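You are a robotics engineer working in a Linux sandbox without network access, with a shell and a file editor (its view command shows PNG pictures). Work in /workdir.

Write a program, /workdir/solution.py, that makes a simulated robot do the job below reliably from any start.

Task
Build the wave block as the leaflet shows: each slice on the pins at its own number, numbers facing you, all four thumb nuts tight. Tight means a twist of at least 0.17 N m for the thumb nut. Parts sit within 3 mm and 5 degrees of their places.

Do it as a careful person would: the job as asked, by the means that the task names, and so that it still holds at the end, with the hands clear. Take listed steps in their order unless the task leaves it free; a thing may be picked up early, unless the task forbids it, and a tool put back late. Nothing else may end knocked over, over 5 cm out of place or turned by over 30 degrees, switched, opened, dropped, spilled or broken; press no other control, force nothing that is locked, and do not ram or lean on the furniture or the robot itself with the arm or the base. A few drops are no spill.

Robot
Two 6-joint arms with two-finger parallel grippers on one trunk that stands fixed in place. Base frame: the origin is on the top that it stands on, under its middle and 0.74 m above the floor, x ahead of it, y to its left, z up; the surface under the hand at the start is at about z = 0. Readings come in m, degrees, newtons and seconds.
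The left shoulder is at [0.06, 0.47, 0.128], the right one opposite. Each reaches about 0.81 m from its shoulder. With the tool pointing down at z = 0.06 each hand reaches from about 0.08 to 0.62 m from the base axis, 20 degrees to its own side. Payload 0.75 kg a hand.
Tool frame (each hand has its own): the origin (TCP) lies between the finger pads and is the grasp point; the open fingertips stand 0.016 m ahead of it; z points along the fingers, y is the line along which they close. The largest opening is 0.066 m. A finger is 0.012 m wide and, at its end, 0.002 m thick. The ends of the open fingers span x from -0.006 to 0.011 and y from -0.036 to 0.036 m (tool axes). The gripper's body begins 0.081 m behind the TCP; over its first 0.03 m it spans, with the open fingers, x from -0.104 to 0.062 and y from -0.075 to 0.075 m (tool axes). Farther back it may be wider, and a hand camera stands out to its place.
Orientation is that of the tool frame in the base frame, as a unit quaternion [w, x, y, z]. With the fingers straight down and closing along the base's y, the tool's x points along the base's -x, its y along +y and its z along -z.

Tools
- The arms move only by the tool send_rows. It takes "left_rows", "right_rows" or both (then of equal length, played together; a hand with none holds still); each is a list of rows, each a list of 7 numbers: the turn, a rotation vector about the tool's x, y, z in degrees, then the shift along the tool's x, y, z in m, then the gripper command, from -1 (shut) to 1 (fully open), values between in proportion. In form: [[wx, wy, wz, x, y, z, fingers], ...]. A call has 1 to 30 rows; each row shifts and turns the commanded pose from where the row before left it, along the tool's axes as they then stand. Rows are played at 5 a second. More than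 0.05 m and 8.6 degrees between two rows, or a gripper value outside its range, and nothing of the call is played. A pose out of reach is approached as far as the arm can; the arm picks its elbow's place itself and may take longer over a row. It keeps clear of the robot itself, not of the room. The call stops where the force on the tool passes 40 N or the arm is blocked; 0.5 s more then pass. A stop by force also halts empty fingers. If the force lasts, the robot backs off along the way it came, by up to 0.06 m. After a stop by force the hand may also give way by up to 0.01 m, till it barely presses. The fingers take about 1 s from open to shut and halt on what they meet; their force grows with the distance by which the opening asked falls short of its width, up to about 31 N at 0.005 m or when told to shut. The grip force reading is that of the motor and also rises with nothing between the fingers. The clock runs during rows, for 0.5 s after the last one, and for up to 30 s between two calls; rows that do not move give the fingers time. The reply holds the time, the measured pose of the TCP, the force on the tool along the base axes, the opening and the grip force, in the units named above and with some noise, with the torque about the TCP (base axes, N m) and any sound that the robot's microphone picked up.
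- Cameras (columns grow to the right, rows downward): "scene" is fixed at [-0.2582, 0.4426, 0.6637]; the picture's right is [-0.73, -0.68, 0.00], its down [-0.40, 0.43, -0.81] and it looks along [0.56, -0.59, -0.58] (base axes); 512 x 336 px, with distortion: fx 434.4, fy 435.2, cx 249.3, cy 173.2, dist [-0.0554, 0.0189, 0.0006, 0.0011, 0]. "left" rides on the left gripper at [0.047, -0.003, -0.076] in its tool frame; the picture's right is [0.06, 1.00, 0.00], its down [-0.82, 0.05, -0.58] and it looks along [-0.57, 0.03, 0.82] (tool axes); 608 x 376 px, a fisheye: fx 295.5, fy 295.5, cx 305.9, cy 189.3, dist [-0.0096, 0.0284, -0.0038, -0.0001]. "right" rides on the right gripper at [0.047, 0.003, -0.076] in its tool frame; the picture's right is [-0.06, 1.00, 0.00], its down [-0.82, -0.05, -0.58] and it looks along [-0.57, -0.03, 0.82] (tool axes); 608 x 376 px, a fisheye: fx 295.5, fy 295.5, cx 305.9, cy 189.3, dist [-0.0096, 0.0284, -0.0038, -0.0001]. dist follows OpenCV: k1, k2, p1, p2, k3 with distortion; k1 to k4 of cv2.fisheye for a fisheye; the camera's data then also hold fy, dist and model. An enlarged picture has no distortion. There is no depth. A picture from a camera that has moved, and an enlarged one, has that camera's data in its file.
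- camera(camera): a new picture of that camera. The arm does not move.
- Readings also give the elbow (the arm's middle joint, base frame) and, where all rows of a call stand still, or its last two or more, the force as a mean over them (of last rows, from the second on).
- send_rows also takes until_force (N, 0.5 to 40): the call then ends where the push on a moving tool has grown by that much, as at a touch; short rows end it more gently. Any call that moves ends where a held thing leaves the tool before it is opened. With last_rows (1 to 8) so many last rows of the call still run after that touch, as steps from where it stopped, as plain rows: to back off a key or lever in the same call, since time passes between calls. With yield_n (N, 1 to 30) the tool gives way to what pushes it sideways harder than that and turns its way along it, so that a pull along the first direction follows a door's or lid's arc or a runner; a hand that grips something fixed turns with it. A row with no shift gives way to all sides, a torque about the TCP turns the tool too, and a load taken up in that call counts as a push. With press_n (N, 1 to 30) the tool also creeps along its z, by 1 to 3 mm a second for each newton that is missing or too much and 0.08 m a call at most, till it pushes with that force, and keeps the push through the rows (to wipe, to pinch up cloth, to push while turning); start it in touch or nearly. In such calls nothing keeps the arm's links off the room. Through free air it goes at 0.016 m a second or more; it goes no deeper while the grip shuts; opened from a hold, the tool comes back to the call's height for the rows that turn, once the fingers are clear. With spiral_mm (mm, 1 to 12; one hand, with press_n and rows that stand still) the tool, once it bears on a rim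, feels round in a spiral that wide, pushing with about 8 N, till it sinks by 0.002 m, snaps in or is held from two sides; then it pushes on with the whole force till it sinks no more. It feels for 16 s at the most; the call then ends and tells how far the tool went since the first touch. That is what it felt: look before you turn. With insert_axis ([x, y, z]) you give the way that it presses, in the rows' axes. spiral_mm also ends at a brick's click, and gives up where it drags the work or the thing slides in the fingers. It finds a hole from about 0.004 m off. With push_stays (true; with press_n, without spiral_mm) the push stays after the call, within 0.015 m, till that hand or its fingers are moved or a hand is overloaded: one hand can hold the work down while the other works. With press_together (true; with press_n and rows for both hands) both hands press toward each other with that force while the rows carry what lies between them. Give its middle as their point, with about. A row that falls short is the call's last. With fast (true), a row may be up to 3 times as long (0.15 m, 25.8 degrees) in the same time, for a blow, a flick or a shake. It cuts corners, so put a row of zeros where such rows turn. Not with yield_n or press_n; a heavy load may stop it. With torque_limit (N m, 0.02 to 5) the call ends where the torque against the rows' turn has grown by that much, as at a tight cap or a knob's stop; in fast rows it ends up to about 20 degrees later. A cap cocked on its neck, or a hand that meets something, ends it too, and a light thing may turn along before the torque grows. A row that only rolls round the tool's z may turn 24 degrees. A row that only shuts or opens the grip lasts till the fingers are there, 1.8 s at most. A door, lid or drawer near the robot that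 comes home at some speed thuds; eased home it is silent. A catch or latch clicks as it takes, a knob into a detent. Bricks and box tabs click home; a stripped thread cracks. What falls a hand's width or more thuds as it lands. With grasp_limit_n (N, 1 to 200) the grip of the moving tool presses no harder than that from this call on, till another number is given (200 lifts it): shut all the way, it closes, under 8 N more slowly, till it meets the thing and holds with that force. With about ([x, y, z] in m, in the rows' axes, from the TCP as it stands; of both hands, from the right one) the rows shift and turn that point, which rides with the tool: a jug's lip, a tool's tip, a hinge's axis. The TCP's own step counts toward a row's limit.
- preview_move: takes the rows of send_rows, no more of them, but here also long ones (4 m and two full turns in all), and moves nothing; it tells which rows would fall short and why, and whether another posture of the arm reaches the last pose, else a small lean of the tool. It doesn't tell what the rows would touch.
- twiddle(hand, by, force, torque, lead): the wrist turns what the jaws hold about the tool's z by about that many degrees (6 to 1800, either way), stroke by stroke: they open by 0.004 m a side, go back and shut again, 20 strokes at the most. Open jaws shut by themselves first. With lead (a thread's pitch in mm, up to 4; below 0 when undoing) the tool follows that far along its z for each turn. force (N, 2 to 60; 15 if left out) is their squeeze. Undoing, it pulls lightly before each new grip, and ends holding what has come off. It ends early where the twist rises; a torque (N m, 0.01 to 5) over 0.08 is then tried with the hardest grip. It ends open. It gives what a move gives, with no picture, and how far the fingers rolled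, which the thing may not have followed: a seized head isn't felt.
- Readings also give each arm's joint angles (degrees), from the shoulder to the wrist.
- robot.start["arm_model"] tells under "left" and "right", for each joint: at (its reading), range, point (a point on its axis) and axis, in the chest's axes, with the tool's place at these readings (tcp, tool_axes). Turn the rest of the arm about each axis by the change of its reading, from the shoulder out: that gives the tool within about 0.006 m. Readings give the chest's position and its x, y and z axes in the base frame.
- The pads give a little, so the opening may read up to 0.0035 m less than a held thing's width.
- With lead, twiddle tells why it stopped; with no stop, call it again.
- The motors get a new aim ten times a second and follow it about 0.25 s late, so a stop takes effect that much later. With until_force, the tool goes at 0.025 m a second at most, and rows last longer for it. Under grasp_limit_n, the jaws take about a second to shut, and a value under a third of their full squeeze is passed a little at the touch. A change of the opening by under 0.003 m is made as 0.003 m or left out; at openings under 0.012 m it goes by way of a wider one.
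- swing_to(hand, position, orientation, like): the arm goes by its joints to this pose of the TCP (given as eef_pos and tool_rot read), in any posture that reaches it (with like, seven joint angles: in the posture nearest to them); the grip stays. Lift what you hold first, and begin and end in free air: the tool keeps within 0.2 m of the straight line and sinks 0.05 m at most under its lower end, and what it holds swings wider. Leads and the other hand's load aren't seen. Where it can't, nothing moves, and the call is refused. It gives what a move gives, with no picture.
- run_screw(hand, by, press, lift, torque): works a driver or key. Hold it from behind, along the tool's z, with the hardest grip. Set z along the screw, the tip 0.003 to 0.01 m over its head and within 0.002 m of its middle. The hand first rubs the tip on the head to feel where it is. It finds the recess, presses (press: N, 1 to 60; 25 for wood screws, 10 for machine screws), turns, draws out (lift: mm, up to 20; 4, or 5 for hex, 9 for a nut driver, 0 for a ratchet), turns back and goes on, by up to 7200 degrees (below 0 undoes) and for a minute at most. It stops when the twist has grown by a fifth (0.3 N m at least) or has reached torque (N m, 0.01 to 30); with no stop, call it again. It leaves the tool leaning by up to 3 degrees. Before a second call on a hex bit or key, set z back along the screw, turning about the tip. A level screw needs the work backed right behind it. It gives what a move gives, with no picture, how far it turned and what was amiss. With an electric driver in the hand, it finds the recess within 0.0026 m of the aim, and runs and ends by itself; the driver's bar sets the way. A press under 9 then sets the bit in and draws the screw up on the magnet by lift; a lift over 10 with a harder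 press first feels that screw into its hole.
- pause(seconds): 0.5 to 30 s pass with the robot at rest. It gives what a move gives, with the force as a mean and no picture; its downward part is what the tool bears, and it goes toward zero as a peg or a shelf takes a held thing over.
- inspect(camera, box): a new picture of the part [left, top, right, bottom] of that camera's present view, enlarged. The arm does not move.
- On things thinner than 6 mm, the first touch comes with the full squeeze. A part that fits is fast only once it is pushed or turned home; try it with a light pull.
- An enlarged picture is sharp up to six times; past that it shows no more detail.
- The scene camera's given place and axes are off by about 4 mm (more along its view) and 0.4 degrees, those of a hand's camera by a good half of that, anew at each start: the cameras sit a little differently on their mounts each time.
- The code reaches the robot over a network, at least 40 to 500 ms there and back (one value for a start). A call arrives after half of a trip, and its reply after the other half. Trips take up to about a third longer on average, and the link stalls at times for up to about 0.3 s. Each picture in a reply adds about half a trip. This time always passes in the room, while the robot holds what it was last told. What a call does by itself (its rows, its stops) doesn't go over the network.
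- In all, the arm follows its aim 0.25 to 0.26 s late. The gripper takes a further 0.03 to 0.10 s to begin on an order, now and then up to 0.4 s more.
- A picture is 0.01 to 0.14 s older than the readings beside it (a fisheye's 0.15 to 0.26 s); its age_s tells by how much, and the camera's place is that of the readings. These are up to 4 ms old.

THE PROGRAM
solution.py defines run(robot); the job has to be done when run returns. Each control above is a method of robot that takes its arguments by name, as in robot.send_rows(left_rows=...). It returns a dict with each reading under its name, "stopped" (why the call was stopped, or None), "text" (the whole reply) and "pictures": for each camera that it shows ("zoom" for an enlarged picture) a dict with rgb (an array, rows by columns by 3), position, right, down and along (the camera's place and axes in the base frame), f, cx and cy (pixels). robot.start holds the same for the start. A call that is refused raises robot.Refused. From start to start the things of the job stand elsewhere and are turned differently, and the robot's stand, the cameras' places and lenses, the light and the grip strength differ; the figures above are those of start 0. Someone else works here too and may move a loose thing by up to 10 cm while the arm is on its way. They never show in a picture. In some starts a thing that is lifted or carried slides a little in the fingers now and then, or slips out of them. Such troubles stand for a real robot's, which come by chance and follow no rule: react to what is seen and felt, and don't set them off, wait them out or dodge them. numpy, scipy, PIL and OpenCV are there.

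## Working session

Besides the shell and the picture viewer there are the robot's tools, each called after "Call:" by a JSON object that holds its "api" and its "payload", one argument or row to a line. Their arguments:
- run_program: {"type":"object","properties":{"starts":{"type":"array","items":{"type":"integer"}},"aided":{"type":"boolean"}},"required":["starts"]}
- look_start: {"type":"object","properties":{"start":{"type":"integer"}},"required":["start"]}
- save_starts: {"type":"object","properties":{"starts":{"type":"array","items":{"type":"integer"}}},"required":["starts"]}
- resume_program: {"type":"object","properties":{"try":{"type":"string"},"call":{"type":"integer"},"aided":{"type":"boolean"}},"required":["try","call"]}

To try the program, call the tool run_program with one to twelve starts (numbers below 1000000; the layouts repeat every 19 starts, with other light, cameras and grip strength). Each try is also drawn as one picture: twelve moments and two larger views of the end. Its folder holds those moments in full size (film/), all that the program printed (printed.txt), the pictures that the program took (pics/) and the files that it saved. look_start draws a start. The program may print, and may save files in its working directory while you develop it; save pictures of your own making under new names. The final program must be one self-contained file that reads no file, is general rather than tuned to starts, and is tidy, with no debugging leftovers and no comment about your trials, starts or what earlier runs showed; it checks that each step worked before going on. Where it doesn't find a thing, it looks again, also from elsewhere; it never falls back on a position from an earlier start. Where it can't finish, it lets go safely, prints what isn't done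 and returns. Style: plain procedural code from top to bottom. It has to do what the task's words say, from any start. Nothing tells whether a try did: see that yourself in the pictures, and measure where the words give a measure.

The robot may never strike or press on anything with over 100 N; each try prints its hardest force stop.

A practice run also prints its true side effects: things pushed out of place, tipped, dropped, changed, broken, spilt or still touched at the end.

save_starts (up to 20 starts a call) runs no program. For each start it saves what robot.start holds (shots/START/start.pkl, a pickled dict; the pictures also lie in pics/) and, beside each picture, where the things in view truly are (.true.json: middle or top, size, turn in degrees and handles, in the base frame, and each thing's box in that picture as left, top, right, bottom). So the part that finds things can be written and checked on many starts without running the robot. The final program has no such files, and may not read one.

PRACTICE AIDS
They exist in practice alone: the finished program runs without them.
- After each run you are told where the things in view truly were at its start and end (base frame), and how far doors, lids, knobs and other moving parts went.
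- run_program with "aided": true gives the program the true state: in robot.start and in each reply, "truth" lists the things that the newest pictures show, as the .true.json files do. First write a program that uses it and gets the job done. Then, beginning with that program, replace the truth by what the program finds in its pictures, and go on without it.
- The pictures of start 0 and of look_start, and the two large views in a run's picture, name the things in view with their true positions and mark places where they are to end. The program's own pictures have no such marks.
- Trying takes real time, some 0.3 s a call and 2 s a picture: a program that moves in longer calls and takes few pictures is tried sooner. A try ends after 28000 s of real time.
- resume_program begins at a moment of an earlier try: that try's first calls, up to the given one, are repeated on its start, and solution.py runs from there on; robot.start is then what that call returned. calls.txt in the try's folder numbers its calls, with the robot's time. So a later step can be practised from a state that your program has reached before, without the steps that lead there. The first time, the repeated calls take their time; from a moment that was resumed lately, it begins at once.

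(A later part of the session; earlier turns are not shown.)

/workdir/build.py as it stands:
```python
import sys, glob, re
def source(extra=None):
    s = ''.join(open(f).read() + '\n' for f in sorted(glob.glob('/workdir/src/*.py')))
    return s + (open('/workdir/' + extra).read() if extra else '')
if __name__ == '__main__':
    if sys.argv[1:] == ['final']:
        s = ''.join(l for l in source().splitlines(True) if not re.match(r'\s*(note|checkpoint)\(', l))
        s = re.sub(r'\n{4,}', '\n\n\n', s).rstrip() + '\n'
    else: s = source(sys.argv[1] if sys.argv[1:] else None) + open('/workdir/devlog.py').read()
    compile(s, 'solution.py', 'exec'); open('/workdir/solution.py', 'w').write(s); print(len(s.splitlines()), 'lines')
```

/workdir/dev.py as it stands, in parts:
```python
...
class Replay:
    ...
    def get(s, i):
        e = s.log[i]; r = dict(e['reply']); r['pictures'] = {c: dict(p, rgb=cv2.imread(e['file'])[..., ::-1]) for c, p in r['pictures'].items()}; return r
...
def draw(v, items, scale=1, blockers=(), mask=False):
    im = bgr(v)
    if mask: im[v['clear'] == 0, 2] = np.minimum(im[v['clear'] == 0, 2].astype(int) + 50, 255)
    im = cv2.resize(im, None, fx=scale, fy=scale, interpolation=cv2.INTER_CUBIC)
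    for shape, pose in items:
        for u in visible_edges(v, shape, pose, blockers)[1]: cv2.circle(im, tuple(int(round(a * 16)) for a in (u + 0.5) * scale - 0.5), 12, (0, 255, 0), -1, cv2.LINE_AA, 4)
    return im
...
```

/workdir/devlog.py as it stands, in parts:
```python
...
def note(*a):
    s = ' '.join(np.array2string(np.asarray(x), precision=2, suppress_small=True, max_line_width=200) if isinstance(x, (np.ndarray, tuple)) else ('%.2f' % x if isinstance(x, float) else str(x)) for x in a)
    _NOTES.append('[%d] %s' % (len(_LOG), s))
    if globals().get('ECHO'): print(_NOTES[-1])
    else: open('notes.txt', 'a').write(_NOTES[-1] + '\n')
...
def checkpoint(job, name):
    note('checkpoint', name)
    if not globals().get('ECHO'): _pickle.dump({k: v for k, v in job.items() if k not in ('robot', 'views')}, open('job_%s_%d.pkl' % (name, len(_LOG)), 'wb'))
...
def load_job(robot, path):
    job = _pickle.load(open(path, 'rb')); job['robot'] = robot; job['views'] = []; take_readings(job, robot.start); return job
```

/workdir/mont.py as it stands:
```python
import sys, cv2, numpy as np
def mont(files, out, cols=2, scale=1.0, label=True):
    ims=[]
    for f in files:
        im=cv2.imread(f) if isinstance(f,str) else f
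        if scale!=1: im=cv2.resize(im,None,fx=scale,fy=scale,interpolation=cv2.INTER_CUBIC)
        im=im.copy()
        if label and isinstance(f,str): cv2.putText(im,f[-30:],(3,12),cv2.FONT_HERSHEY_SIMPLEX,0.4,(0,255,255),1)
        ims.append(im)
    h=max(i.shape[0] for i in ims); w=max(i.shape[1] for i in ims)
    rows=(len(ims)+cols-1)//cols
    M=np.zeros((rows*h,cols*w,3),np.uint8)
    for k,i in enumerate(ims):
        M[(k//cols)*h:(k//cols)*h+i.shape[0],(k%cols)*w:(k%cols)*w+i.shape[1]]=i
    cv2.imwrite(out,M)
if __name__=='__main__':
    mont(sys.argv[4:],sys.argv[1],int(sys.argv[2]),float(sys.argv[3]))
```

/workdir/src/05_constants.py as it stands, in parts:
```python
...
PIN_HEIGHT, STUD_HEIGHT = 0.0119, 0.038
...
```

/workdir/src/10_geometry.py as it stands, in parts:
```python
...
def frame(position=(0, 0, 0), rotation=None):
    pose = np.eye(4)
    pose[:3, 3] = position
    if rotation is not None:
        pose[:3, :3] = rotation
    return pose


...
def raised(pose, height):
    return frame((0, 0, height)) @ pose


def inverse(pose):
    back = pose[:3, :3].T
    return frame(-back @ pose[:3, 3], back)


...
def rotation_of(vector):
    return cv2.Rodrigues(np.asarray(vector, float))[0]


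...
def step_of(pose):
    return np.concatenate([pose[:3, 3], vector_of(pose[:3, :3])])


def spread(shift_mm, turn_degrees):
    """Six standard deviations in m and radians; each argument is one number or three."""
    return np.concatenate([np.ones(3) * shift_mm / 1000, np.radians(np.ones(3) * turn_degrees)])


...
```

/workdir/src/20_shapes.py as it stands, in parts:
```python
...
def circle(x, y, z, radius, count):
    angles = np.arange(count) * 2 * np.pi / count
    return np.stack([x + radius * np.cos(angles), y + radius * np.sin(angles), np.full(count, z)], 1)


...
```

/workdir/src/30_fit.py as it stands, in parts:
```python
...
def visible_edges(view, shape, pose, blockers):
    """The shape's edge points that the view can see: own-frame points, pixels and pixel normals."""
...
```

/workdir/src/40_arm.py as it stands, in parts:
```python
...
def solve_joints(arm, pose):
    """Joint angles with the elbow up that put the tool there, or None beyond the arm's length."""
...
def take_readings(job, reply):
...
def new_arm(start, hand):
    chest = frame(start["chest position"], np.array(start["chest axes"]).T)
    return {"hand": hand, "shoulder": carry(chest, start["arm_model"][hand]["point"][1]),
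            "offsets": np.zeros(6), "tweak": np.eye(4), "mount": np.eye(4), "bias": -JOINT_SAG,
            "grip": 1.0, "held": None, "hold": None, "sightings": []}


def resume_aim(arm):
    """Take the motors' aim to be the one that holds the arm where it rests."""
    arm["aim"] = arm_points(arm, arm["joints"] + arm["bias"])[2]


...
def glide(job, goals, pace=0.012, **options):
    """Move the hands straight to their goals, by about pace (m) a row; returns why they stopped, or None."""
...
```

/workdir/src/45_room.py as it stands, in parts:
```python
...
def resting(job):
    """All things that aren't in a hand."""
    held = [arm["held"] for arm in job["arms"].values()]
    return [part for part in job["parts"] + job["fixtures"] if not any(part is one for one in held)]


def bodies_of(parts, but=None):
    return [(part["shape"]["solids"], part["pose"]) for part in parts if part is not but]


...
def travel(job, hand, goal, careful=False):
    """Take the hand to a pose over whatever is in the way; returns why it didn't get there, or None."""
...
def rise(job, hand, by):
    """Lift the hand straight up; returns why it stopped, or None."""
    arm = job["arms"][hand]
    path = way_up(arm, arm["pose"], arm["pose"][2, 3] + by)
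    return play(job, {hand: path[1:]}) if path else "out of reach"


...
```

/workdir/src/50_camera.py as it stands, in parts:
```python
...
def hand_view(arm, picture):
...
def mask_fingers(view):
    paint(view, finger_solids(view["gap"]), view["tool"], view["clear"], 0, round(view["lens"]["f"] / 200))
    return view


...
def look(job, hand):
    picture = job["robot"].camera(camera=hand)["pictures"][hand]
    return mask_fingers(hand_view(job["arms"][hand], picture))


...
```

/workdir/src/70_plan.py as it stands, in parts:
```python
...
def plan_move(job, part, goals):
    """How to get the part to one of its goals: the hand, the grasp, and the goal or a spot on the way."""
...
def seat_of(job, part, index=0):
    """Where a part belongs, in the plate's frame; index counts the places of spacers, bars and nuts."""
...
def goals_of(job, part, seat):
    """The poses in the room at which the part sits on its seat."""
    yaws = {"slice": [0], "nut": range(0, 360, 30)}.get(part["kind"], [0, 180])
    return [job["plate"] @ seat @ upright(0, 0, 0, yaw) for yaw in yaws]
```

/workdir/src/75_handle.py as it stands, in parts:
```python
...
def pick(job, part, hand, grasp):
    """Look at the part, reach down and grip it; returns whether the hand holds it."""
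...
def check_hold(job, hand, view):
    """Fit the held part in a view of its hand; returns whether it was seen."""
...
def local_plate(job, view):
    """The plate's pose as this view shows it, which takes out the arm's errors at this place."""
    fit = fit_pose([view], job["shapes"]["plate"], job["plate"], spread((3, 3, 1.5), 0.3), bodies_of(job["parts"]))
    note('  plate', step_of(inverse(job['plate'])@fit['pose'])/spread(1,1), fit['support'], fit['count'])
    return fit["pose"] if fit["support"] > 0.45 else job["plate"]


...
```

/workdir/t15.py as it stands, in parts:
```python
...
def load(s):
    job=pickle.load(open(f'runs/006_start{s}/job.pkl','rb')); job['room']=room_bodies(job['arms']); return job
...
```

View /workdir/runs/007_start1/film.png

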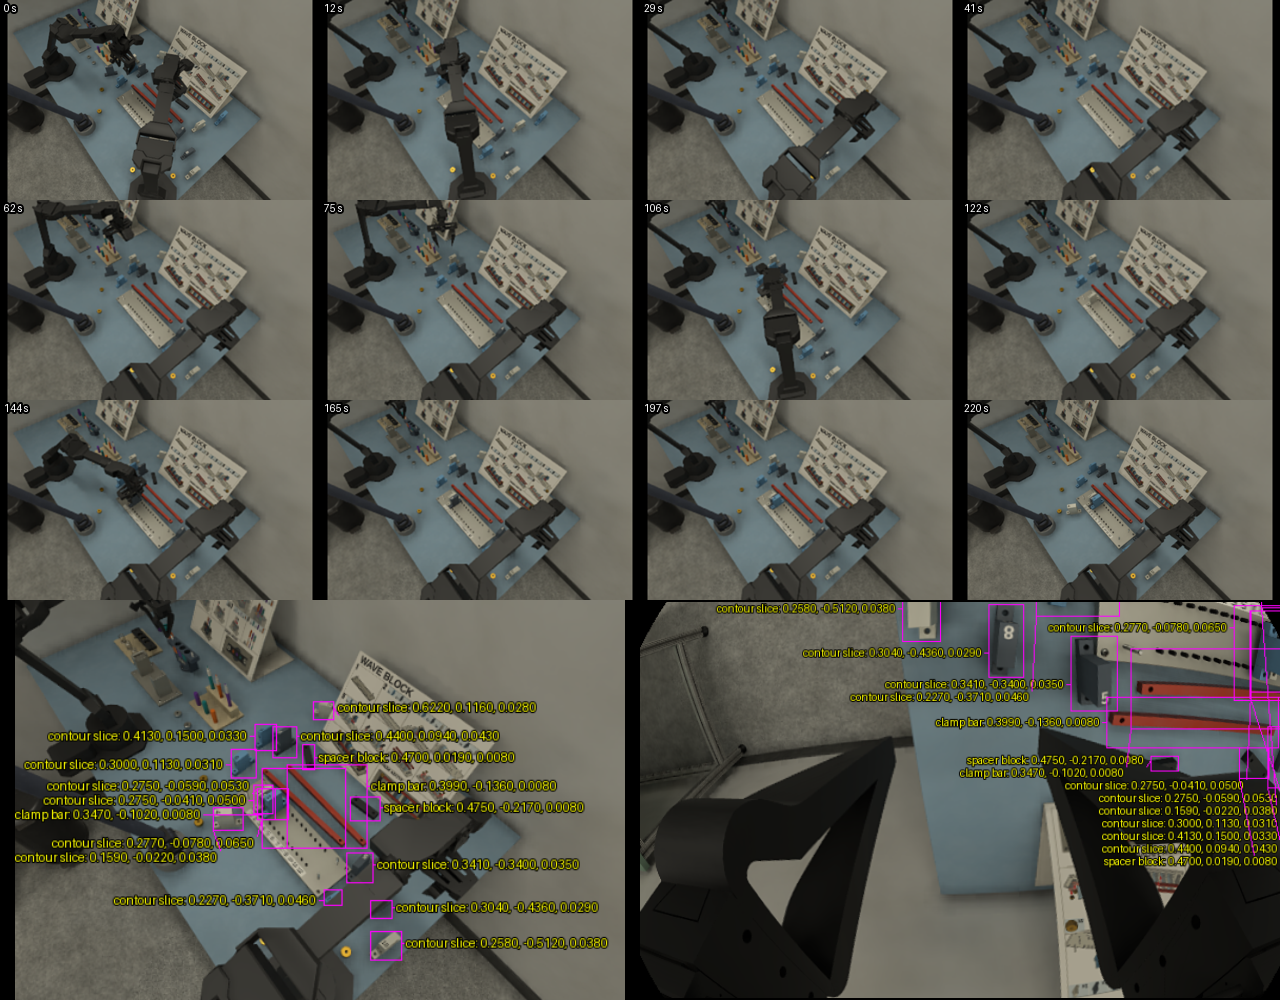

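```bash
cd /workdir && cat > t17.py <<'EOF'
exec(open('dev.py').read())
def series(d,hand):
    L=pickle.load(open(d+'/log.pkl','rb')); arm=new_arm(L['start'],hand); job={'arms':{hand:arm}}; take_readings(job,L['start']); resume_aim(arm)
    aim=arm['aim']; out=[]
    for i,e in enumerate(L['log']):
        if e['call']!='send_rows' or 'reply' not in e: continue
        rows=e['args'].get(hand+'_rows'); q0=arm['joints']; A=[solve_joints(arm,aim)]
        for r in rows or []:
            aim=aim@frame(r[3:6],rotation_of(np.radians(r[:3]))); A.append(solve_joints(arm,aim))
        take_readings(job,e['reply'])
        out.append(dict(i=i+1,t=e['reply']['t'],A=np.array(A),q0=q0,q=arm['joints'],n=len(rows or []),F=arm['force'],pos=arm['pose'][:3,3],gap=arm['gap']))
    return out
if __name__=='__main__':
    for s in series(sys.argv[1],sys.argv[2]):
        if int(sys.argv[3])<=s['i']<=int(sys.argv[4]): print('%3d %6.1f n%2d'%(s['i'],s['t'],s['n']),'dA',np.array2string(s['A'][-1]-s['A'][0],formatter={'all':lambda x:'%6.2f'%x}),'dq',np.array2string(s['q']-s['q0'],formatter={'all':lambda x:'%6.2f'%x}),'e',np.array2string(s['A'][-1]-s['q'],formatter={'all':lambda x:'%5.2f'%x}))
EOF
python3 t17.py runs/007_start1 left 77 110; python3 t17.py runs/007_start1 right 58 74;  python3 t17.py runs/007_start1 right 111 128
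```

```text
 77  124.5 n11 dA [-47.81  21.47   9.71  -0.22 -29.27 -112.18] dq [-47.46  20.87   9.03  -0.17 -28.73 -111.43] e [-0.21  0.06  0.10 -0.27 -0.37 -0.37]
 79  126.2 n 4 dA [ -0.11  -2.03  -0.91   0.11   1.22  -0.27] dq [ -0.22  -0.19  -0.46   0.04   0.88  -0.90] e [-0.10 -1.78 -0.35 -0.21 -0.03  0.26]
 80  127.2 n 2 dA [  0.16  -0.41  -0.85  -0.06   0.38   0.53] dq [ -0.08  -0.31  -0.56   0.12   0.27   0.14] e [ 0.13 -1.87 -0.64 -0.39  0.08  0.65]
 81  128.8 n 5 dA [  0.02   9.03   8.71  -0.06 -15.44   0.03] dq [  0.12   7.16   7.93  -0.29 -15.16   0.27] e [ 0.04 -0.01  0.13 -0.17 -0.20  0.42]
 82  129.8 n 2 dA [ -0.04  -0.60   0.09   0.21   0.08   0.13] dq [  0.05   0.02   0.09  -0.11   0.03   0.53] e [-0.05 -0.63  0.13  0.15 -0.15  0.02]
 83  131.5 n 1 dA [  0.00   0.00   0.00   0.00   0.00   0.00] dq [ -0.00  -0.08   0.09  -0.00  -0.01  -0.00] e [-0.05 -0.55  0.04  0.15 -0.14  0.02]
 84  135.3 n16 dA [-20.45  42.46 -94.92  -0.01  52.20 -46.42] dq [-20.24  41.64 -92.67   0.24  50.95 -45.75] e [-0.25  0.26 -2.20 -0.10  1.11 -0.65]
 85  136.3 n 2 dA [ -0.07   0.14  -0.50  -0.05   0.50  -0.32] dq [ -0.01   0.25  -0.68  -0.09   0.64  -0.52] e [-0.31  0.15 -2.02 -0.06  0.97 -0.45]
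 86  137.3 n 2 dA [ -0.07  -0.64  -0.44   0.15   0.20  -0.06] dq [ -0.26   0.30  -2.26   0.22   1.42  -0.20] e [-0.12 -0.79 -0.21 -0.13 -0.25 -0.32]
 87  138.3 n 2 dA [  0.31  -1.28   1.22  -0.30  -0.78   0.30] dq [  0.07   0.07  -0.01  -0.00  -0.06   0.07] e [ 0.12 -2.14  1.02 -0.43 -0.97 -0.09]
 88  139.3 n 2 dA [ -0.01  -0.17   0.50  -0.07  -0.48  -0.10] dq [  0.06   0.06   1.31  -0.13  -1.06   0.03] e [ 0.05 -2.37  0.20 -0.37 -0.40 -0.21]
 89  140.9 n 5 dA [ -0.08   0.77  14.99   0.13 -15.88   0.01] dq [ -0.03   0.84  15.21  -0.04 -15.94  -0.01] e [-0.00 -2.44 -0.01 -0.21 -0.34 -0.19]
 91  142.1 n 2 dA [ -0.03  -0.45   1.34   0.33  -1.01  -0.30] dq [  0.08  -0.10   1.14   0.06  -0.89  -0.17] e [-0.11 -2.80  0.19  0.06 -0.46 -0.32]
 92  143.1 n 2 dA [ -0.13  -0.25   0.06   0.08   0.02   0.21] dq [ -0.13  -0.11   0.39   0.47  -0.22  -0.14] e [-0.11 -2.94 -0.14 -0.33 -0.22  0.03]
 93  144.1 n 2 dA [  0.18  -0.19  -0.86  -0.42   0.31   0.19] dq [  0.01  -0.49  -0.32  -0.44  -0.23   0.10] e [ 0.06 -2.64 -0.68 -0.30  0.32  0.12]
 94  145.1 n 2 dA [  0.00   1.85   0.52   0.32   0.19  -0.02] dq [  0.03   0.05  -0.20   0.04   0.66  -0.05] e [ 0.03 -0.84  0.03 -0.02 -0.14  0.15]
 96  146.4 n 2 dA [ -0.16   0.29  -1.01   0.17   0.36   0.19] dq [  0.01   0.18  -0.71   0.04   0.42   0.25] e [-0.13 -0.73 -0.26  0.11 -0.20  0.09]
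 97  147.4 n 2 dA [ -0.03   0.07   0.88   0.09  -0.38  -0.26] dq [ -0.01   0.13   0.14   0.32  -0.14  -0.01] e [-0.16 -0.79  0.48 -0.12 -0.44 -0.16]
 98  148.4 n 2 dA [ -0.01  -0.85   0.09  -0.33   0.04  -0.01] dq [ -0.03  -0.10   0.60  -0.23  -0.23  -0.03] e [-0.14 -1.55 -0.03 -0.22 -0.17 -0.13]
 99  149.4 n 2 dA [  0.03   0.91  -0.93   0.29   0.30   0.04] dq [  0.03   0.15  -0.73   0.13   0.26   0.04] e [-0.14 -0.80 -0.23 -0.07 -0.13 -0.13]
101  150.6 n 2 dA [ -0.15  -1.34   0.84   0.08  -0.22  -0.21] dq [ -0.13  -0.05   0.11   0.15  -0.12  -0.13] e [-0.16 -2.10  0.50 -0.13 -0.22 -0.21]
102  151.6 n 2 dA [  0.18   0.41   0.08  -0.23   0.21   0.21] dq [ -0.03   0.04   0.38   0.04   0.09  -0.03] e [ 0.06 -1.73  0.20 -0.41 -0.10  0.03]
103  152.6 n 2 dA [  0.08  -0.36  -0.83  -0.09  -0.13   0.08] dq [  0.02  -0.08  -0.05  -0.17  -0.07   0.02] e [ 0.12 -2.02 -0.58 -0.33 -0.16  0.10]
104  153.6 n 2 dA [  0.01   0.70  -0.09   0.23   0.12  -0.01] dq [  0.02  -0.12   0.24  -0.02  -0.37   0.02] e [ 0.11 -1.19 -0.90 -0.08  0.33  0.07]
105  155.2 n 5 dA [ -0.03   0.45   1.97  -0.00  -1.50  -0.05] dq [  0.09  -0.03   1.57   0.13  -1.24   0.08] e [-0.02 -0.70 -0.51 -0.21  0.07 -0.06]
106  156.8 n 5 dA [ -0.04   0.37   1.45  -0.05  -1.58  -0.05] dq [ -0.00   0.16   1.18   0.00  -1.33  -0.01] e [-0.05 -0.48 -0.23 -0.26 -0.18 -0.10]
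107  158.4 n 1 dA [  0.00   0.00   0.00   0.00   0.00   0.00] dq [ -0.00  -0.05   0.07   0.15  -0.09  -0.01] e [-0.05 -0.44 -0.30 -0.41 -0.09 -0.09]
108  159.9 n 4 dA [  0.06  -1.11 -17.58   0.25  16.52   0.28] dq [  0.02   0.66 -17.12   0.15  16.15   0.05] e [-0.01 -2.21 -0.77 -0.31  0.28  0.14]
110  164.8 n20 dA [ 68.14 -69.64  76.58  -0.73  -6.09 158.07] dq [ 67.61 -70.91  75.91  -0.83  -5.68 157.60] e [ 0.53 -0.93 -0.10 -0.21 -0.13  0.62]
 58   96.3 n14 dA [  7.80  28.60   3.00  12.94 -32.13 -78.59] dq [  7.42  28.17   2.75  12.69 -31.88 -78.14] e [ 0.21 -0.40 -0.11  0.62 -0.22 -0.61]
 60   98.2 n 5 dA [  1.86  -0.58  -2.57  -0.02   1.64   2.75] dq [  1.90  -0.43  -1.67   0.08   1.35   2.12] e [ 0.17 -0.55 -1.01  0.52  0.06  0.01]
 61   99.2 n 2 dA [ -0.09  -1.99  -0.11  -0.04   0.42   0.07] dq [ -0.05  -0.10  -0.36   0.05   0.52   0.10] e [ 0.13 -2.44 -0.76  0.43 -0.04 -0.02]
 62  100.8 n 5 dA [  0.01   8.45   8.21   2.00 -14.22  -4.12] dq [  0.07   6.37   7.80   1.88 -14.56  -4.00] e [ 0.07 -0.35 -0.34  0.55  0.30 -0.14]
 63  102.3 n 1 dA [  0.00   0.00   0.00   0.00   0.00   0.00] dq [ -0.08   0.11  -0.04   0.22   0.08  -0.13] e [ 0.15 -0.47 -0.30  0.32  0.22 -0.01]
 64  106.1 n16 dA [ 51.82   5.31 -21.61  -7.97   8.24  48.39] dq [ 51.52   5.39 -21.09  -7.17   8.80  47.74] e [ 0.44 -0.55 -0.83 -0.47 -0.34  0.64]
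 65  107.3 n 3 dA [  0.00   1.67   3.32   0.21  -4.44  -0.62] dq [  0.15   1.51   2.84  -0.02  -4.76  -0.08] e [ 0.29 -0.38 -0.35 -0.25 -0.01  0.10]
 67  108.6 n 2 dA [  0.63   0.88  -1.31  -0.66  -0.19   0.72] dq [  0.59   0.93  -0.55  -0.24  -0.14   0.19] e [ 0.34 -0.44 -1.11 -0.67 -0.06  0.63]
 68  109.6 n 2 dA [ -0.17  -0.95  -0.06  -0.18   0.17   0.13] dq [  0.05   0.10  -0.33  -0.48   0.09   0.29] e [ 0.12 -1.49 -0.84 -0.37  0.03  0.47]
 69  110.6 n 2 dA [ -0.10  -0.90   0.82   0.32  -0.15  -0.21] dq [ -0.05  -0.03   0.08   0.14   0.02   0.20] e [ 0.07 -2.37 -0.10 -0.19 -0.14  0.06]
 71  112.5 n 5 dA [  0.03   2.49   0.50   0.02  -1.10  -0.45] dq [  0.17   0.58   0.69  -0.05  -1.24  -0.25] e [-0.07 -0.45 -0.29 -0.12  0.00 -0.14]
 72  114.1 n 5 dA [ -0.07   0.71   0.71   0.20  -1.41  -0.22] dq [ -0.03   0.49   0.64   0.22  -1.14  -0.24] e [-0.10 -0.22 -0.23 -0.14 -0.26 -0.11]
 73  116.2 n 1 dA [  0.00   0.00   0.00   0.00   0.00   0.00] dq [  0.01  -0.06   0.09   0.06  -0.29   0.13] e [-0.11 -0.17 -0.31 -0.20  0.02 -0.24]
 74  117.6 n 4 dA [  0.30  -7.11  -8.95  -1.13  13.35   2.41] dq [ -0.09  -4.70  -8.38  -0.75  13.36   1.78] e [ 0.27 -2.57 -0.89 -0.57  0.01  0.38]
111  168.4 n15 dA [  0.41  51.54 -33.61  12.64 -16.94 -89.89] dq [  0.16  50.71 -32.52  12.36 -17.32 -89.85] e [ 0.19 -0.41 -1.36  0.30  0.26  0.09]
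113  170.2 n 5 dA [  1.89   0.65  -3.45   0.05   3.39  -1.04] dq [  1.86   0.83  -3.74   0.10   3.30  -0.82] e [ 0.22 -0.60 -1.08  0.25  0.36 -0.12]
114  171.2 n 2 dA [ -0.09  -1.91   0.36   0.03  -0.07  -0.06] dq [ -0.01  -0.02  -0.06   0.07   0.04  -0.49] e [ 0.14 -2.49 -0.66  0.21  0.25  0.30]
115  172.9 n 5 dA [ -0.01   5.75   9.08   0.65 -12.64  -2.60] dq [  0.01   3.97   8.56   0.43 -12.40  -2.23] e [ 0.11 -0.72 -0.14  0.43  0.00 -0.07]
116  173.9 n 2 dA [  0.02  -1.87   0.10   0.11   0.03  -0.10] dq [  0.01  -0.06   0.22   0.01  -0.15  -0.02] e [ 0.12 -2.52 -0.26  0.52  0.19 -0.15]
117  174.9 n 2 dA [ -0.02   0.26  -0.46   0.10   0.26  -0.09] dq [  0.03  -0.01  -0.11   0.16   0.27   0.01] e [ 0.08 -2.25 -0.61  0.47  0.17 -0.26]
118  176.6 n 1 dA [  0.00   0.00   0.00   0.00   0.00   0.00] dq [ -0.02  -0.01  -0.22   0.15  -0.06  -0.29] e [ 0.09 -2.24 -0.39  0.31  0.23  0.04]
119  181.5 n21 dA [ 56.14 -25.96   5.64  -6.37   9.43  61.28] dq [ 55.89 -25.52   5.29  -5.87   9.97  61.07] e [ 0.33 -2.68 -0.04 -0.19 -0.31  0.24]
120  183.5 n 7 dA [ -0.06   7.69  20.34   1.46 -26.18  -3.78] dq [  0.21   5.34  20.61   1.52 -26.56  -3.38] e [ 0.07 -0.33 -0.31 -0.24  0.07 -0.15]
122  184.7 n 2 dA [  0.11   0.80  -0.40   0.57  -0.89  -0.63] dq [  0.02   0.87   0.04   0.56  -0.81  -0.85] e [ 0.16 -0.40 -0.75 -0.23 -0.01  0.07]
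123  185.7 n 2 dA [ -0.02   0.08  -0.18  -0.38   0.21   0.40] dq [ -0.02   0.19  -0.16  -0.09   0.21   0.03] e [ 0.17 -0.51 -0.77 -0.53 -0.01  0.43]
125  187.6 n 5 dA [ -0.12   0.73   1.19   0.65  -1.48  -0.89] dq [ -0.02   0.17   0.48   0.25  -1.24  -0.35] e [ 0.07  0.05 -0.06 -0.13 -0.25 -0.10]
126  189.6 n 7 dA [  0.02   0.79   0.70   0.13  -1.47  -0.30] dq [  0.06  -0.08   0.38   0.29  -1.16  -0.10] e [ 0.02  0.92  0.26 -0.29 -0.56 -0.30]
127  191.4 n 1 dA [  0.00   0.00   0.00   0.00   0.00   0.00] dq [  0.04   0.03  -0.09  -0.02   0.05   0.06] e [-0.02  0.89  0.35 -0.27 -0.61 -0.36]
128  192.8 n 4 dA [  0.15  -8.34 -10.03  -1.50  14.53   3.19] dq [  0.05  -4.86  -8.83  -1.22  13.70   2.19] e [ 0.08 -2.59 -0.85 -0.55  0.22  0.64]
```

```bash
cd /workdir && sed -i 's/^JOINT_FRICTION = .*/JOINT_FRICTION = np.array([0.11, 1.02, 0.36, 0.3, 0.17, 0.25])/; s/^JOINT_SAG = .*/JOINT_SAG = np.array([0.0, 1.4, 0.5, 0.0, 0.0, 0.0])/' src/05_constants.py && cat > x3.py <<'EOF'
def run(robot):
    job = load_job(robot,'/workdir/runs/007_start1/job_slice2_109.pkl')
    part=[p for p in job['parts'] if p['number']==3][0]; place=seat_of(job,part)
    plan=plan_move(job,part,goals_of(job,part,place)); hand=plan['hand']; arm=job['arms'][hand]
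    pick(job,part,hand,plan['grasp']); entry=PIN_HEIGHT; plate=job['plate']
    travel(job, hand, plate @ frame((0.004,0,entry+0.012)) @ place @ inverse(arm["hold"]), careful=True)
    checkpoint(job,'hover')
    def measure():
        view=look(job,hand); n=globals()['note']; globals()['note']=lambda *a:None
        check_hold(job,hand,view); pl=local_plate(job,view); globals()['note']=n
        return pl
    def off(pl): return step_of(inverse(pl @ place) @ part['pose'])/spread(1,1)
    plate=measure()
    for dx,dy in [(0,0),(0,0),(0,0),(1,0),(0,1),(0,-1),(-0.7,0),(1.6,0),(0,1.6),(0,-1.6),(2.2,0),(0,2.2),(0,-2.2),(1,1),(1,-1),(0,0),(0,0)]:
        goal=plate@frame((dx/1000,dy/1000,0))@place@inverse(arm['hold'])
        for h in (0.012,0.007,0.0025):
            glide(job,{hand:raised(goal,entry+h)},0.006,still=1)
        plate=measure(); A=off(plate)
        goal=plate@frame((dx/1000,dy/1000,0))@place@inverse(arm['hold'])
        glide(job,{hand:raised(goal,entry-0.003)},0.003,still=2,free=False); B0=off(plate); H=arm['hold']
        B=off(measure()); arm['hold']=H
        note('aim',(dx,dy),'A',A[[0,1,2,5]],'read',B0[:3],'seen',B,'IN' if B0[2]<10.5 else 'miss',arm['force'])
        rise(job,hand,0.008)
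    for dx,dy in [(2.5,0),(0,3),(1.5,-2.5)]:
        goal=plate@frame((dx/1000,dy/1000,0))@place@inverse(arm['hold'])
        for h in (0.012,0.007,0.0025):
            glide(job,{hand:raised(goal,entry+h)},0.006,still=1)
        plate=measure(); A=off(plate)
        r=robot.send_rows(right_rows=[[0]*6+[-1]]*3,press_n=8,spiral_mm=4,insert_axis=[float(v) for v in -arm['read'][2,:3]])
        take_readings(job,r); note(r['t'],r['stopped'],r['text'][:500]); B0=off(plate); B=off(measure())
        note('spiral',(dx,dy),'A',A[[0,1,2,5]],'read',B0[:3],'seen',B,arm['force'])
        resume_aim(arm); q=arm['joints']; rise(job,hand,0.02); note('after rise',off(plate),arm['joints']-q,arm['bias'])
EOF
python3 build.py x3.py
```

```text
1623 lines
```

Call:
{"api": "resume_program", "payload": {
  "try": "007_start1",
  "call": 109
}}

```text
start 1: the program ran to its end; ended at 321 s after 152 calls; force stops 0; side effects: wave slice is still touched; picture: runs/008_start1/film.png
truly, at the start (base frame, m): contour slice middle [0.441, -0.373, 0.036], turned -99.0 degrees; contour slice middle [0.291, 0.213, 0.039], turned -116.0 degrees; contour slice middle [0.56, -0.417, 0.039], turned -89.0 degrees; contour slice middle [0.444, 0.19, 0.038], turned -91.0 degrees; contour slice middle [0.341, -0.34, 0.035], turned 96.0 degrees; contour slice middle [0.3, 0.113, 0.031], turned -83.0 degrees; contour slice middle [0.622, 0.116, 0.028], turned 30.0 degrees; contour slice middle [0.304, -0.436, 0.029], turned -97.0 degrees; contour slice middle [0.413, 0.15, 0.033], turned -90.0 degrees; contour slice middle [0.258, -0.512, 0.038], turned -95.0 degrees; contour slice middle [0.44, 0.094, 0.043], turned -90.0 degrees; contour slice middle [0.227, -0.371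, 0.046], turned -97.0 degrees; spacer block middle [0.47, 0.019, 0.008], turned -28.0 degrees; clamp bar middle [0.399, -0.136, 0.008], turned -90.0 degrees; spacer block middle [0.475, -0.217, 0.008], turned 8.0 degrees; clamp bar middle [0.347, -0.102, 0.008], turned -87.0 degrees
truly, at the end (base frame, m): contour slice middle [0.275, -0.04, 0.05], turned -90.0 degrees; contour slice middle [0.275, -0.059, 0.053], turned -90.0 degrees; contour slice middle [0.274, -0.079, 0.07], turned -90.0 degrees; contour slice middle [0.444, 0.19, 0.038], turned -91.0 degrees; contour slice middle [0.341, -0.34, 0.035], turned 96.0 degrees; contour slice middle [0.3, 0.113, 0.031], turned -83.0 degrees; contour slice middle [0.622, 0.116, 0.028], turned 30.0 degrees; contour slice middle [0.304, -0.436, 0.029], turned -97.0 degrees; contour slice middle [0.413, 0.15, 0.033], turned -90.0 degrees; contour slice middle [0.258, -0.512, 0.038], turned -95.0 degrees; contour slice middle [0.44, 0.094, 0.043], turned -90.0 degrees; contour slice middle [0.227, -0.371, 0.046], turned -97.0 degrees; spacer block middle [0.47, 0.019, 0.008], turned -28.0 degrees; clamp bar middle [0.399, -0.136, 0.008], turned -90.0 degrees; spacer block middle [0.475, -0.217, 0.008], turned 8.0 degrees; clamp bar middle [0.347, -0.102, 0.008], turned -87.0 degrees
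calls 152 real 348 cpu 5
```

```bash
cd /workdir && cat runs/008_start1/notes.txt | cut -c1-600; ls runs/008_start1/pics | head -30 | tr '\n' ' '
```

```text
[0] plan slice 3 right last cost 3.30 lean -12 width 44.00
[3]   refit slice 3 [ 0.79  2.58 -0.98] 3.52 0.72 179 178
[4]    settle 0 [-0.26 -0.47 -2.08] 0.26
[5]    settle 1 [-0.16 -0.18 -1.17] 0.15
[6]    settle 0 [ 0.58  0.2  -0.37] 0.44
[7] gripped slice 3 42.80 44.00 [ 0.28  0.48 -1.96]
[8]    settle 0 [-0.08 -1.55  2.43] 0.34
[9]    settle 1 [-2.34  0.18  0.92] 0.78
[10]    settle 2 [ 0.14 -0.08 -0.03] 0.21
[11] checkpoint hover
[18] aim [0 0] A [-0.57 -1.23 14.    0.38] read [-0.9  -0.87 11.4 ] seen [-0.6  -1.01 10.91 -0.26 -0.12  0.09] miss [-1.76 -0.05  6.26]
[25] aim [0 0] A [ 0.37 -0.23 13.75 -0.12] read [-0.61  1.25 11.88] seen [-0.51  0.65 11.96 -0.02  0.17 -0.15] miss [ 0.69  0.01 15.21]
[32] aim [0 0] A [-0.18  0.28 14.96 -0.08] read [-1.61 -1.52 11.02] seen [-1.28 -1.24 10.98 -0.22  0.29 -0.07] miss [-0.41 -0.27  7.04]
[39] aim [1 0] A [ 1.66  0.22 14.39  0.19] read [-0.08  0.03 12.04] seen [-0.25  0.4  11.97  0.    0.34  0.32] miss [ 0.75 -1.06 10.53]
[46] aim [0 1] A [ 0.46  2.5  14.51 -0.01] read [-0.88  1.59 12.16] seen [-0.9   1.38 12.18  0.16  0.3  -0.18] miss [ 1.2  -1.01  7.64]
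[53] aim [ 0 -1] A [ 0.3  -0.4  14.69  0.27] read [-0.41 -2.15  8.71] seen [-0.34 -2.23  8.62 -0.35 -0.21 -0.02] IN [ 0.12 -0.08  2.38]
[60] aim [-0.7  0. ] A [-1.33 -0.33 14.47 -0.43] read [-1.74 -0.13 11.88] seen [-1.75  0.   12.06  0.21  0.17 -0.09] miss [ 0.64 -0.87 11.75]
[67] aim [1.6 0. ] A [ 1.28  0.59 15.54 -0.43] read [-1.04 -0.36 12.3 ] seen [-1.14 -0.27 12.33 -0.05  0.75  0.36] miss [-0.55 -1.06  8.12]
[74] aim [0.  1.6] A [-0.26  1.69 14.01 -0.14] read [-1.51  1.33 12.18] seen [-1.5   1.71 12.15  0.13  0.45  0.05] miss [-1.39 -1.83  6.72]
[81] aim [ 0.  -1.6] A [ 1.33 -1.17 14.13  0.53] read [-0.61 -2.03  8.78] seen [-0.75 -2.26  8.69 -0.32  0.09 -0.21] IN [1.53 0.84 2.68]
[88] aim [2.2 0. ] A [ 2.56  1.14 14.61 -0.45] read [ 1.24  0.36 12.14] seen [ 0.94  0.22 12.12  0.23  0.42 -0.01] miss [-1.3  -4.35  6.29]
[95] aim [0.  2.2] A [-0.74  1.62 14.86 -0.11] read [-1.51  2.64 12.17] seen [-1.75  2.53 12.11  0.25  0.37 -0.29] miss [-0.49  0.38 12.69]
[102] aim [ 0.  -2.2] A [ 0.28 -3.27 14.78  0.12] read [-0.44 -1.79  9.29] seen [-0.34 -1.68  9.08  0.3  -0.03  0.12] IN [1.34 1.44 3.08]
[109] aim [1 1] A [ 0.78 -0.68 13.9  -0.1 ] read [ 0.65  0.01 12.81] seen [ 0.25  0.45 12.04 -0.06  0.18  0.07] miss [-4.37 -4.6   6.13]
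[116] aim [ 1 -1] A [ 0.82  0.57 13.9  -0.36] read [-0.54 -1.64  9.85] seen [-0.39 -1.68  9.57 -0.15  0.26  0.25] IN [0.71 1.68 3.01]
[123] aim [0 0] A [ 0.66  0.14 13.79  0.13] read [-1.39  0.25 12.13] seen [-1.6   0.14 12.03  0.11  0.32  0.2 ] miss [ 0.3  -0.05 10.71]
[130] aim [0 0] A [-1.03 -0.69 14.07  0.1 ] read [-1.25 -1.02 11.08] seen [-1.07 -1.16 10.64 -0.21 -0.04  0.08] miss [-1.34  0.12  9.45]
[136] stopped: stopped in row 3 (right hand): it sank and bears again, or is held from two sides; the commanded pose is now the measured one
[136] 295.30 stopped in row 3 (right hand): it sank and bears again, or is held from two sides; the commanded pose is now the measured one t: 295.3
left_eef_pos: [0.3119, 0.4695, 0.276]
left_tool_rot: [0.016, 0.016, 1.0, -0.001]
left_wrist_force: [-0.3, 0.4, 0.3]
left_mean force: [0.04, -0.01, -0.09]
left_torque: [0.01, -0.04, 0.0]
left_finger_gap: 0.0498
left_grasp_force: 0.0
left_joint angles: [-0.1, -20.8, 0.0, 102.0, 0.2, 97.0, -2.0]
left_elbow: [0.009, 0.47, 0.43]
right_eef_pos: [0.2759, -0.078, 0.0556]
right_tool_rot: [0.07, -0.703, 0.705, 0.067]
right_wrist_force: [-0.2, -0.9, 1.0]
right_mean force: [0.88, -0.01, 9.67]
right
[137] spiral [2.5 0. ] A [ 3.15  1.09 14.06  0.29] read [-0.53 -1.42  0.06] seen [-0.11 -1.86 -0.04  0.21 -1.25  0.2 ] [ 0.88 -0.01  9.67]
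[138] after rise [ 0.56 -2.67 17.1   0.01 -1.38  0.12] [-0.01 -1.56 -1.26 -0.2   3.02  0.39] [ 0.1  -1.55 -0.81 -0.32  0.2   0.37]
[143] stopped: stopped in row 3 (right hand): it sank and bears again, or is held from two sides; the commanded pose is now the measured one
[143] 309.00 stopped in row 3 (right hand): it sank and bears again, or is held from two sides; the commanded pose is now the measured one t: 309.0
left_eef_pos: [0.3119, 0.4695, 0.2761]
left_tool_rot: [0.016, 0.016, 1.0, -0.001]
left_wrist_force: [0.0, 0.1, 0.3]
left_mean force: [0.13, -0.1, 0.08]
left_torque: [0.01, 0.0, -0.03]
left_finger_gap: 0.0498
left_grasp_force: 0.1
left_joint angles: [-0.1, -20.8, 0.0, 102.0, 0.2, 97.0, -2.0]
left_elbow: [0.009, 0.47, 0.43]
right_eef_pos: [0.2758, -0.0779, 0.0554]
right_tool_rot: [0.074, -0.702, 0.704, 0.072]
right_wrist_force: [-1.8, -1.6, 0.6]
right_mean force: [-0.46, -1.43, 9.62]
righ
[144] spiral [0 3] A [-0.07  2.39 13.5  -0.62] read [-0.86 -1.7   0.39] seen [-0.8  -1.59 -0.09  0.39 -1.21 -0.35] [-0.46 -1.43  9.62]
[145] after rise [ 0.65 -3.28 17.15  0.03 -1.38 -0.07] [-0.09 -1.47 -1.36 -0.02  3.26  0.02] [-0.02 -1.81 -1.07 -0.52  0.47  0.3 ]
[150] stopped: stopped in row 3 (right hand): it sank and bears again, or is held from two sides; the commanded pose is now the measured one
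[150] 319.80 stopped in row 3 (right hand): it sank and bears again, or is held from two sides; the commanded pose is now the measured one t: 319.8
left_eef_pos: [0.3119, 0.4695, 0.2761]
left_tool_rot: [0.017, 0.018, 1.0, -0.001]
left_wrist_force: [-0.5, 0.8, 0.2]
left_mean force: [0.09, -0.05, -0.03]
left_torque: [0.02, -0.02, 0.0]
left_finger_gap: 0.0498
left_grasp_force: 0.0
left_joint angles: [-0.1, -20.8, 0.0, 102.0, 0.2, 97.0, -2.0]
left_elbow: [0.009, 0.47, 0.43]
right_eef_pos: [0.276, -0.0781, 0.0551]
right_tool_rot: [-0.077, 0.703, -0.703, -0.078]
right_wrist_force: [-0.7, -2.2, 0.0]
right_mean force: [0.81, 0.62, 9.25]
ri
[151] spiral [ 1.5 -2.5] A [ 3.   -1.15 13.56  0.11] read [-0.95 -1.55 -0.19] seen [-0.77 -1.36 -0.19 -0.03 -0.92  0.15] [0.81 0.62 9.25]
[152] after rise [ 0.84 -2.65 16.78 -0.33 -1.15  0.39] [-0.06 -1.61 -1.25 -0.23  3.18  0.29] [-0.03 -2.04 -1.33 -0.43  0.6   0.23]
131_left.json 131_left.png 135_right.json 135_right.png 145_right.json 145_right.png 150_right.json 150_right.png 152_right.json 152_right.png 157_right.json 157_right.png 159_right.json 159_right.png 165_right.json 165_right.png 167_right.json 167_right.png 172_right.json 172_right.png 175_right.json 175_right.png 180_right.json 180_right.png 182_right.json 182_right.png 187_right.json 187_right.png 190_right.json 190_right.png 
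```

```bash
cd /workdir && python3 - <<'EOF'
s=open('dev.py').read()
s+='''
def state_at(d, pkl, upto):
    """job from a checkpoint with the readings of call `upto` (1-based) and that call's view"""
    R=Replay(d); job=pickle.load(open(pkl,'rb')); job['robot']=R; job['views']=[]
    for i in range(upto-1,-1,-1):
        if 't' in R.log[i].get('reply',{}) and 'left_eef_pos' in R.log[i]['reply']: take_readings(job,R.log[i]['reply']); break
    e=R.log[upto-1]; h=e['args'].get('camera')
    return job,(mask_fingers(hand_view(job['arms'][h],list(R.get(upto-1)['pictures'].values())[0])) if h else None)
'''
open('dev.py','w').write(s)
EOF
cat > t18.py <<'EOF'
exec(open('dev.py').read())
job,v=state_at('runs/008_start1','runs/008_start1/job_hover_11.pkl',137); arm=job['arms']['right']
check_hold(job,'right',v); pl=local_plate(job,v); p=arm['held']
print(step_of(inverse(pl@seat_of(job,p))@p['pose'])/spread(1,1))
im=draw(v,[(p['shape'],p['pose'])],3,bodies_of(resting(job)))
for u in visible_edges(v,job['shapes']['plate'],pl,bodies_of(job['parts']))[1]: cv2.circle(im,tuple(int(round(a*16)) for a in (u+0.5)*3-0.5),16,(0,0,255),-1,cv2.LINE_AA,4)
cv2.imwrite('v/a.png',im[:800])
EOF
python3 t18.py; python3 -c "
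import pickle
L=pickle.load(open('/workdir/runs/008_start1/log.pkl','rb'))['log']
for i in (134,135,141,142,148,149): print(i+1,L[i]['call'],L[i]['reply'].get('t'),L[i]['reply']['text'][-330:] if L[i]['call']=='send_rows' else '')"
```

```text
[0]   hold [-0.06 -0.06  0.13 -0.14 -1.16 -0.29] 0.74 111
[0]   plate [-0.57 -1.18  0.91 -0.15  0.14 -0.12] 0.81 87
[-0.12 -1.82 -0.03  0.28 -1.2  -0.05]
135 camera None 
136 send_rows 295.3  tool's z of: [210.0, -140.0]
the right tool went since the first touch: [-0.0028, 0.0034, -0.0121]
chest position: [-0.0001, 0.0001, 0.128]
chest axes: [[1.0, 0.0, 0.0], [0.0, 1.0, 0.0], [0.0, 0.0, 1.0]]
stopped in row 3 (right hand): it sank and bears again, or is held from two sides; the commanded pose is now the measured one
142 camera None 
143 send_rows 309.0 e tool's z of: [210.0, -140.0]
the right tool went since the first touch: [-0.0051, 0.0002, -0.012]
chest position: [-0.0001, 0.0001, 0.128]
chest axes: [[1.0, 0.0, 0.0], [0.0, 1.0, 0.0], [0.0, 0.0, 1.0]]
stopped in row 3 (right hand): it sank and bears again, or is held from two sides; the commanded pose is now the measured one
149 camera None 
150 send_rows 319.8  tool's z of: [210.0, -130.0]
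the right tool went since the first touch: [-0.0014, 0.0024, -0.0121]
chest position: [-0.0001, 0.0001, 0.128]
chest axes: [[1.0, 0.0, 0.0], [0.0, 1.0, 0.0], [0.0, 0.0, 1.0]]
stopped in row 3 (right hand): it sank and bears again, or is held from two sides; the commanded pose is now the measured one
```

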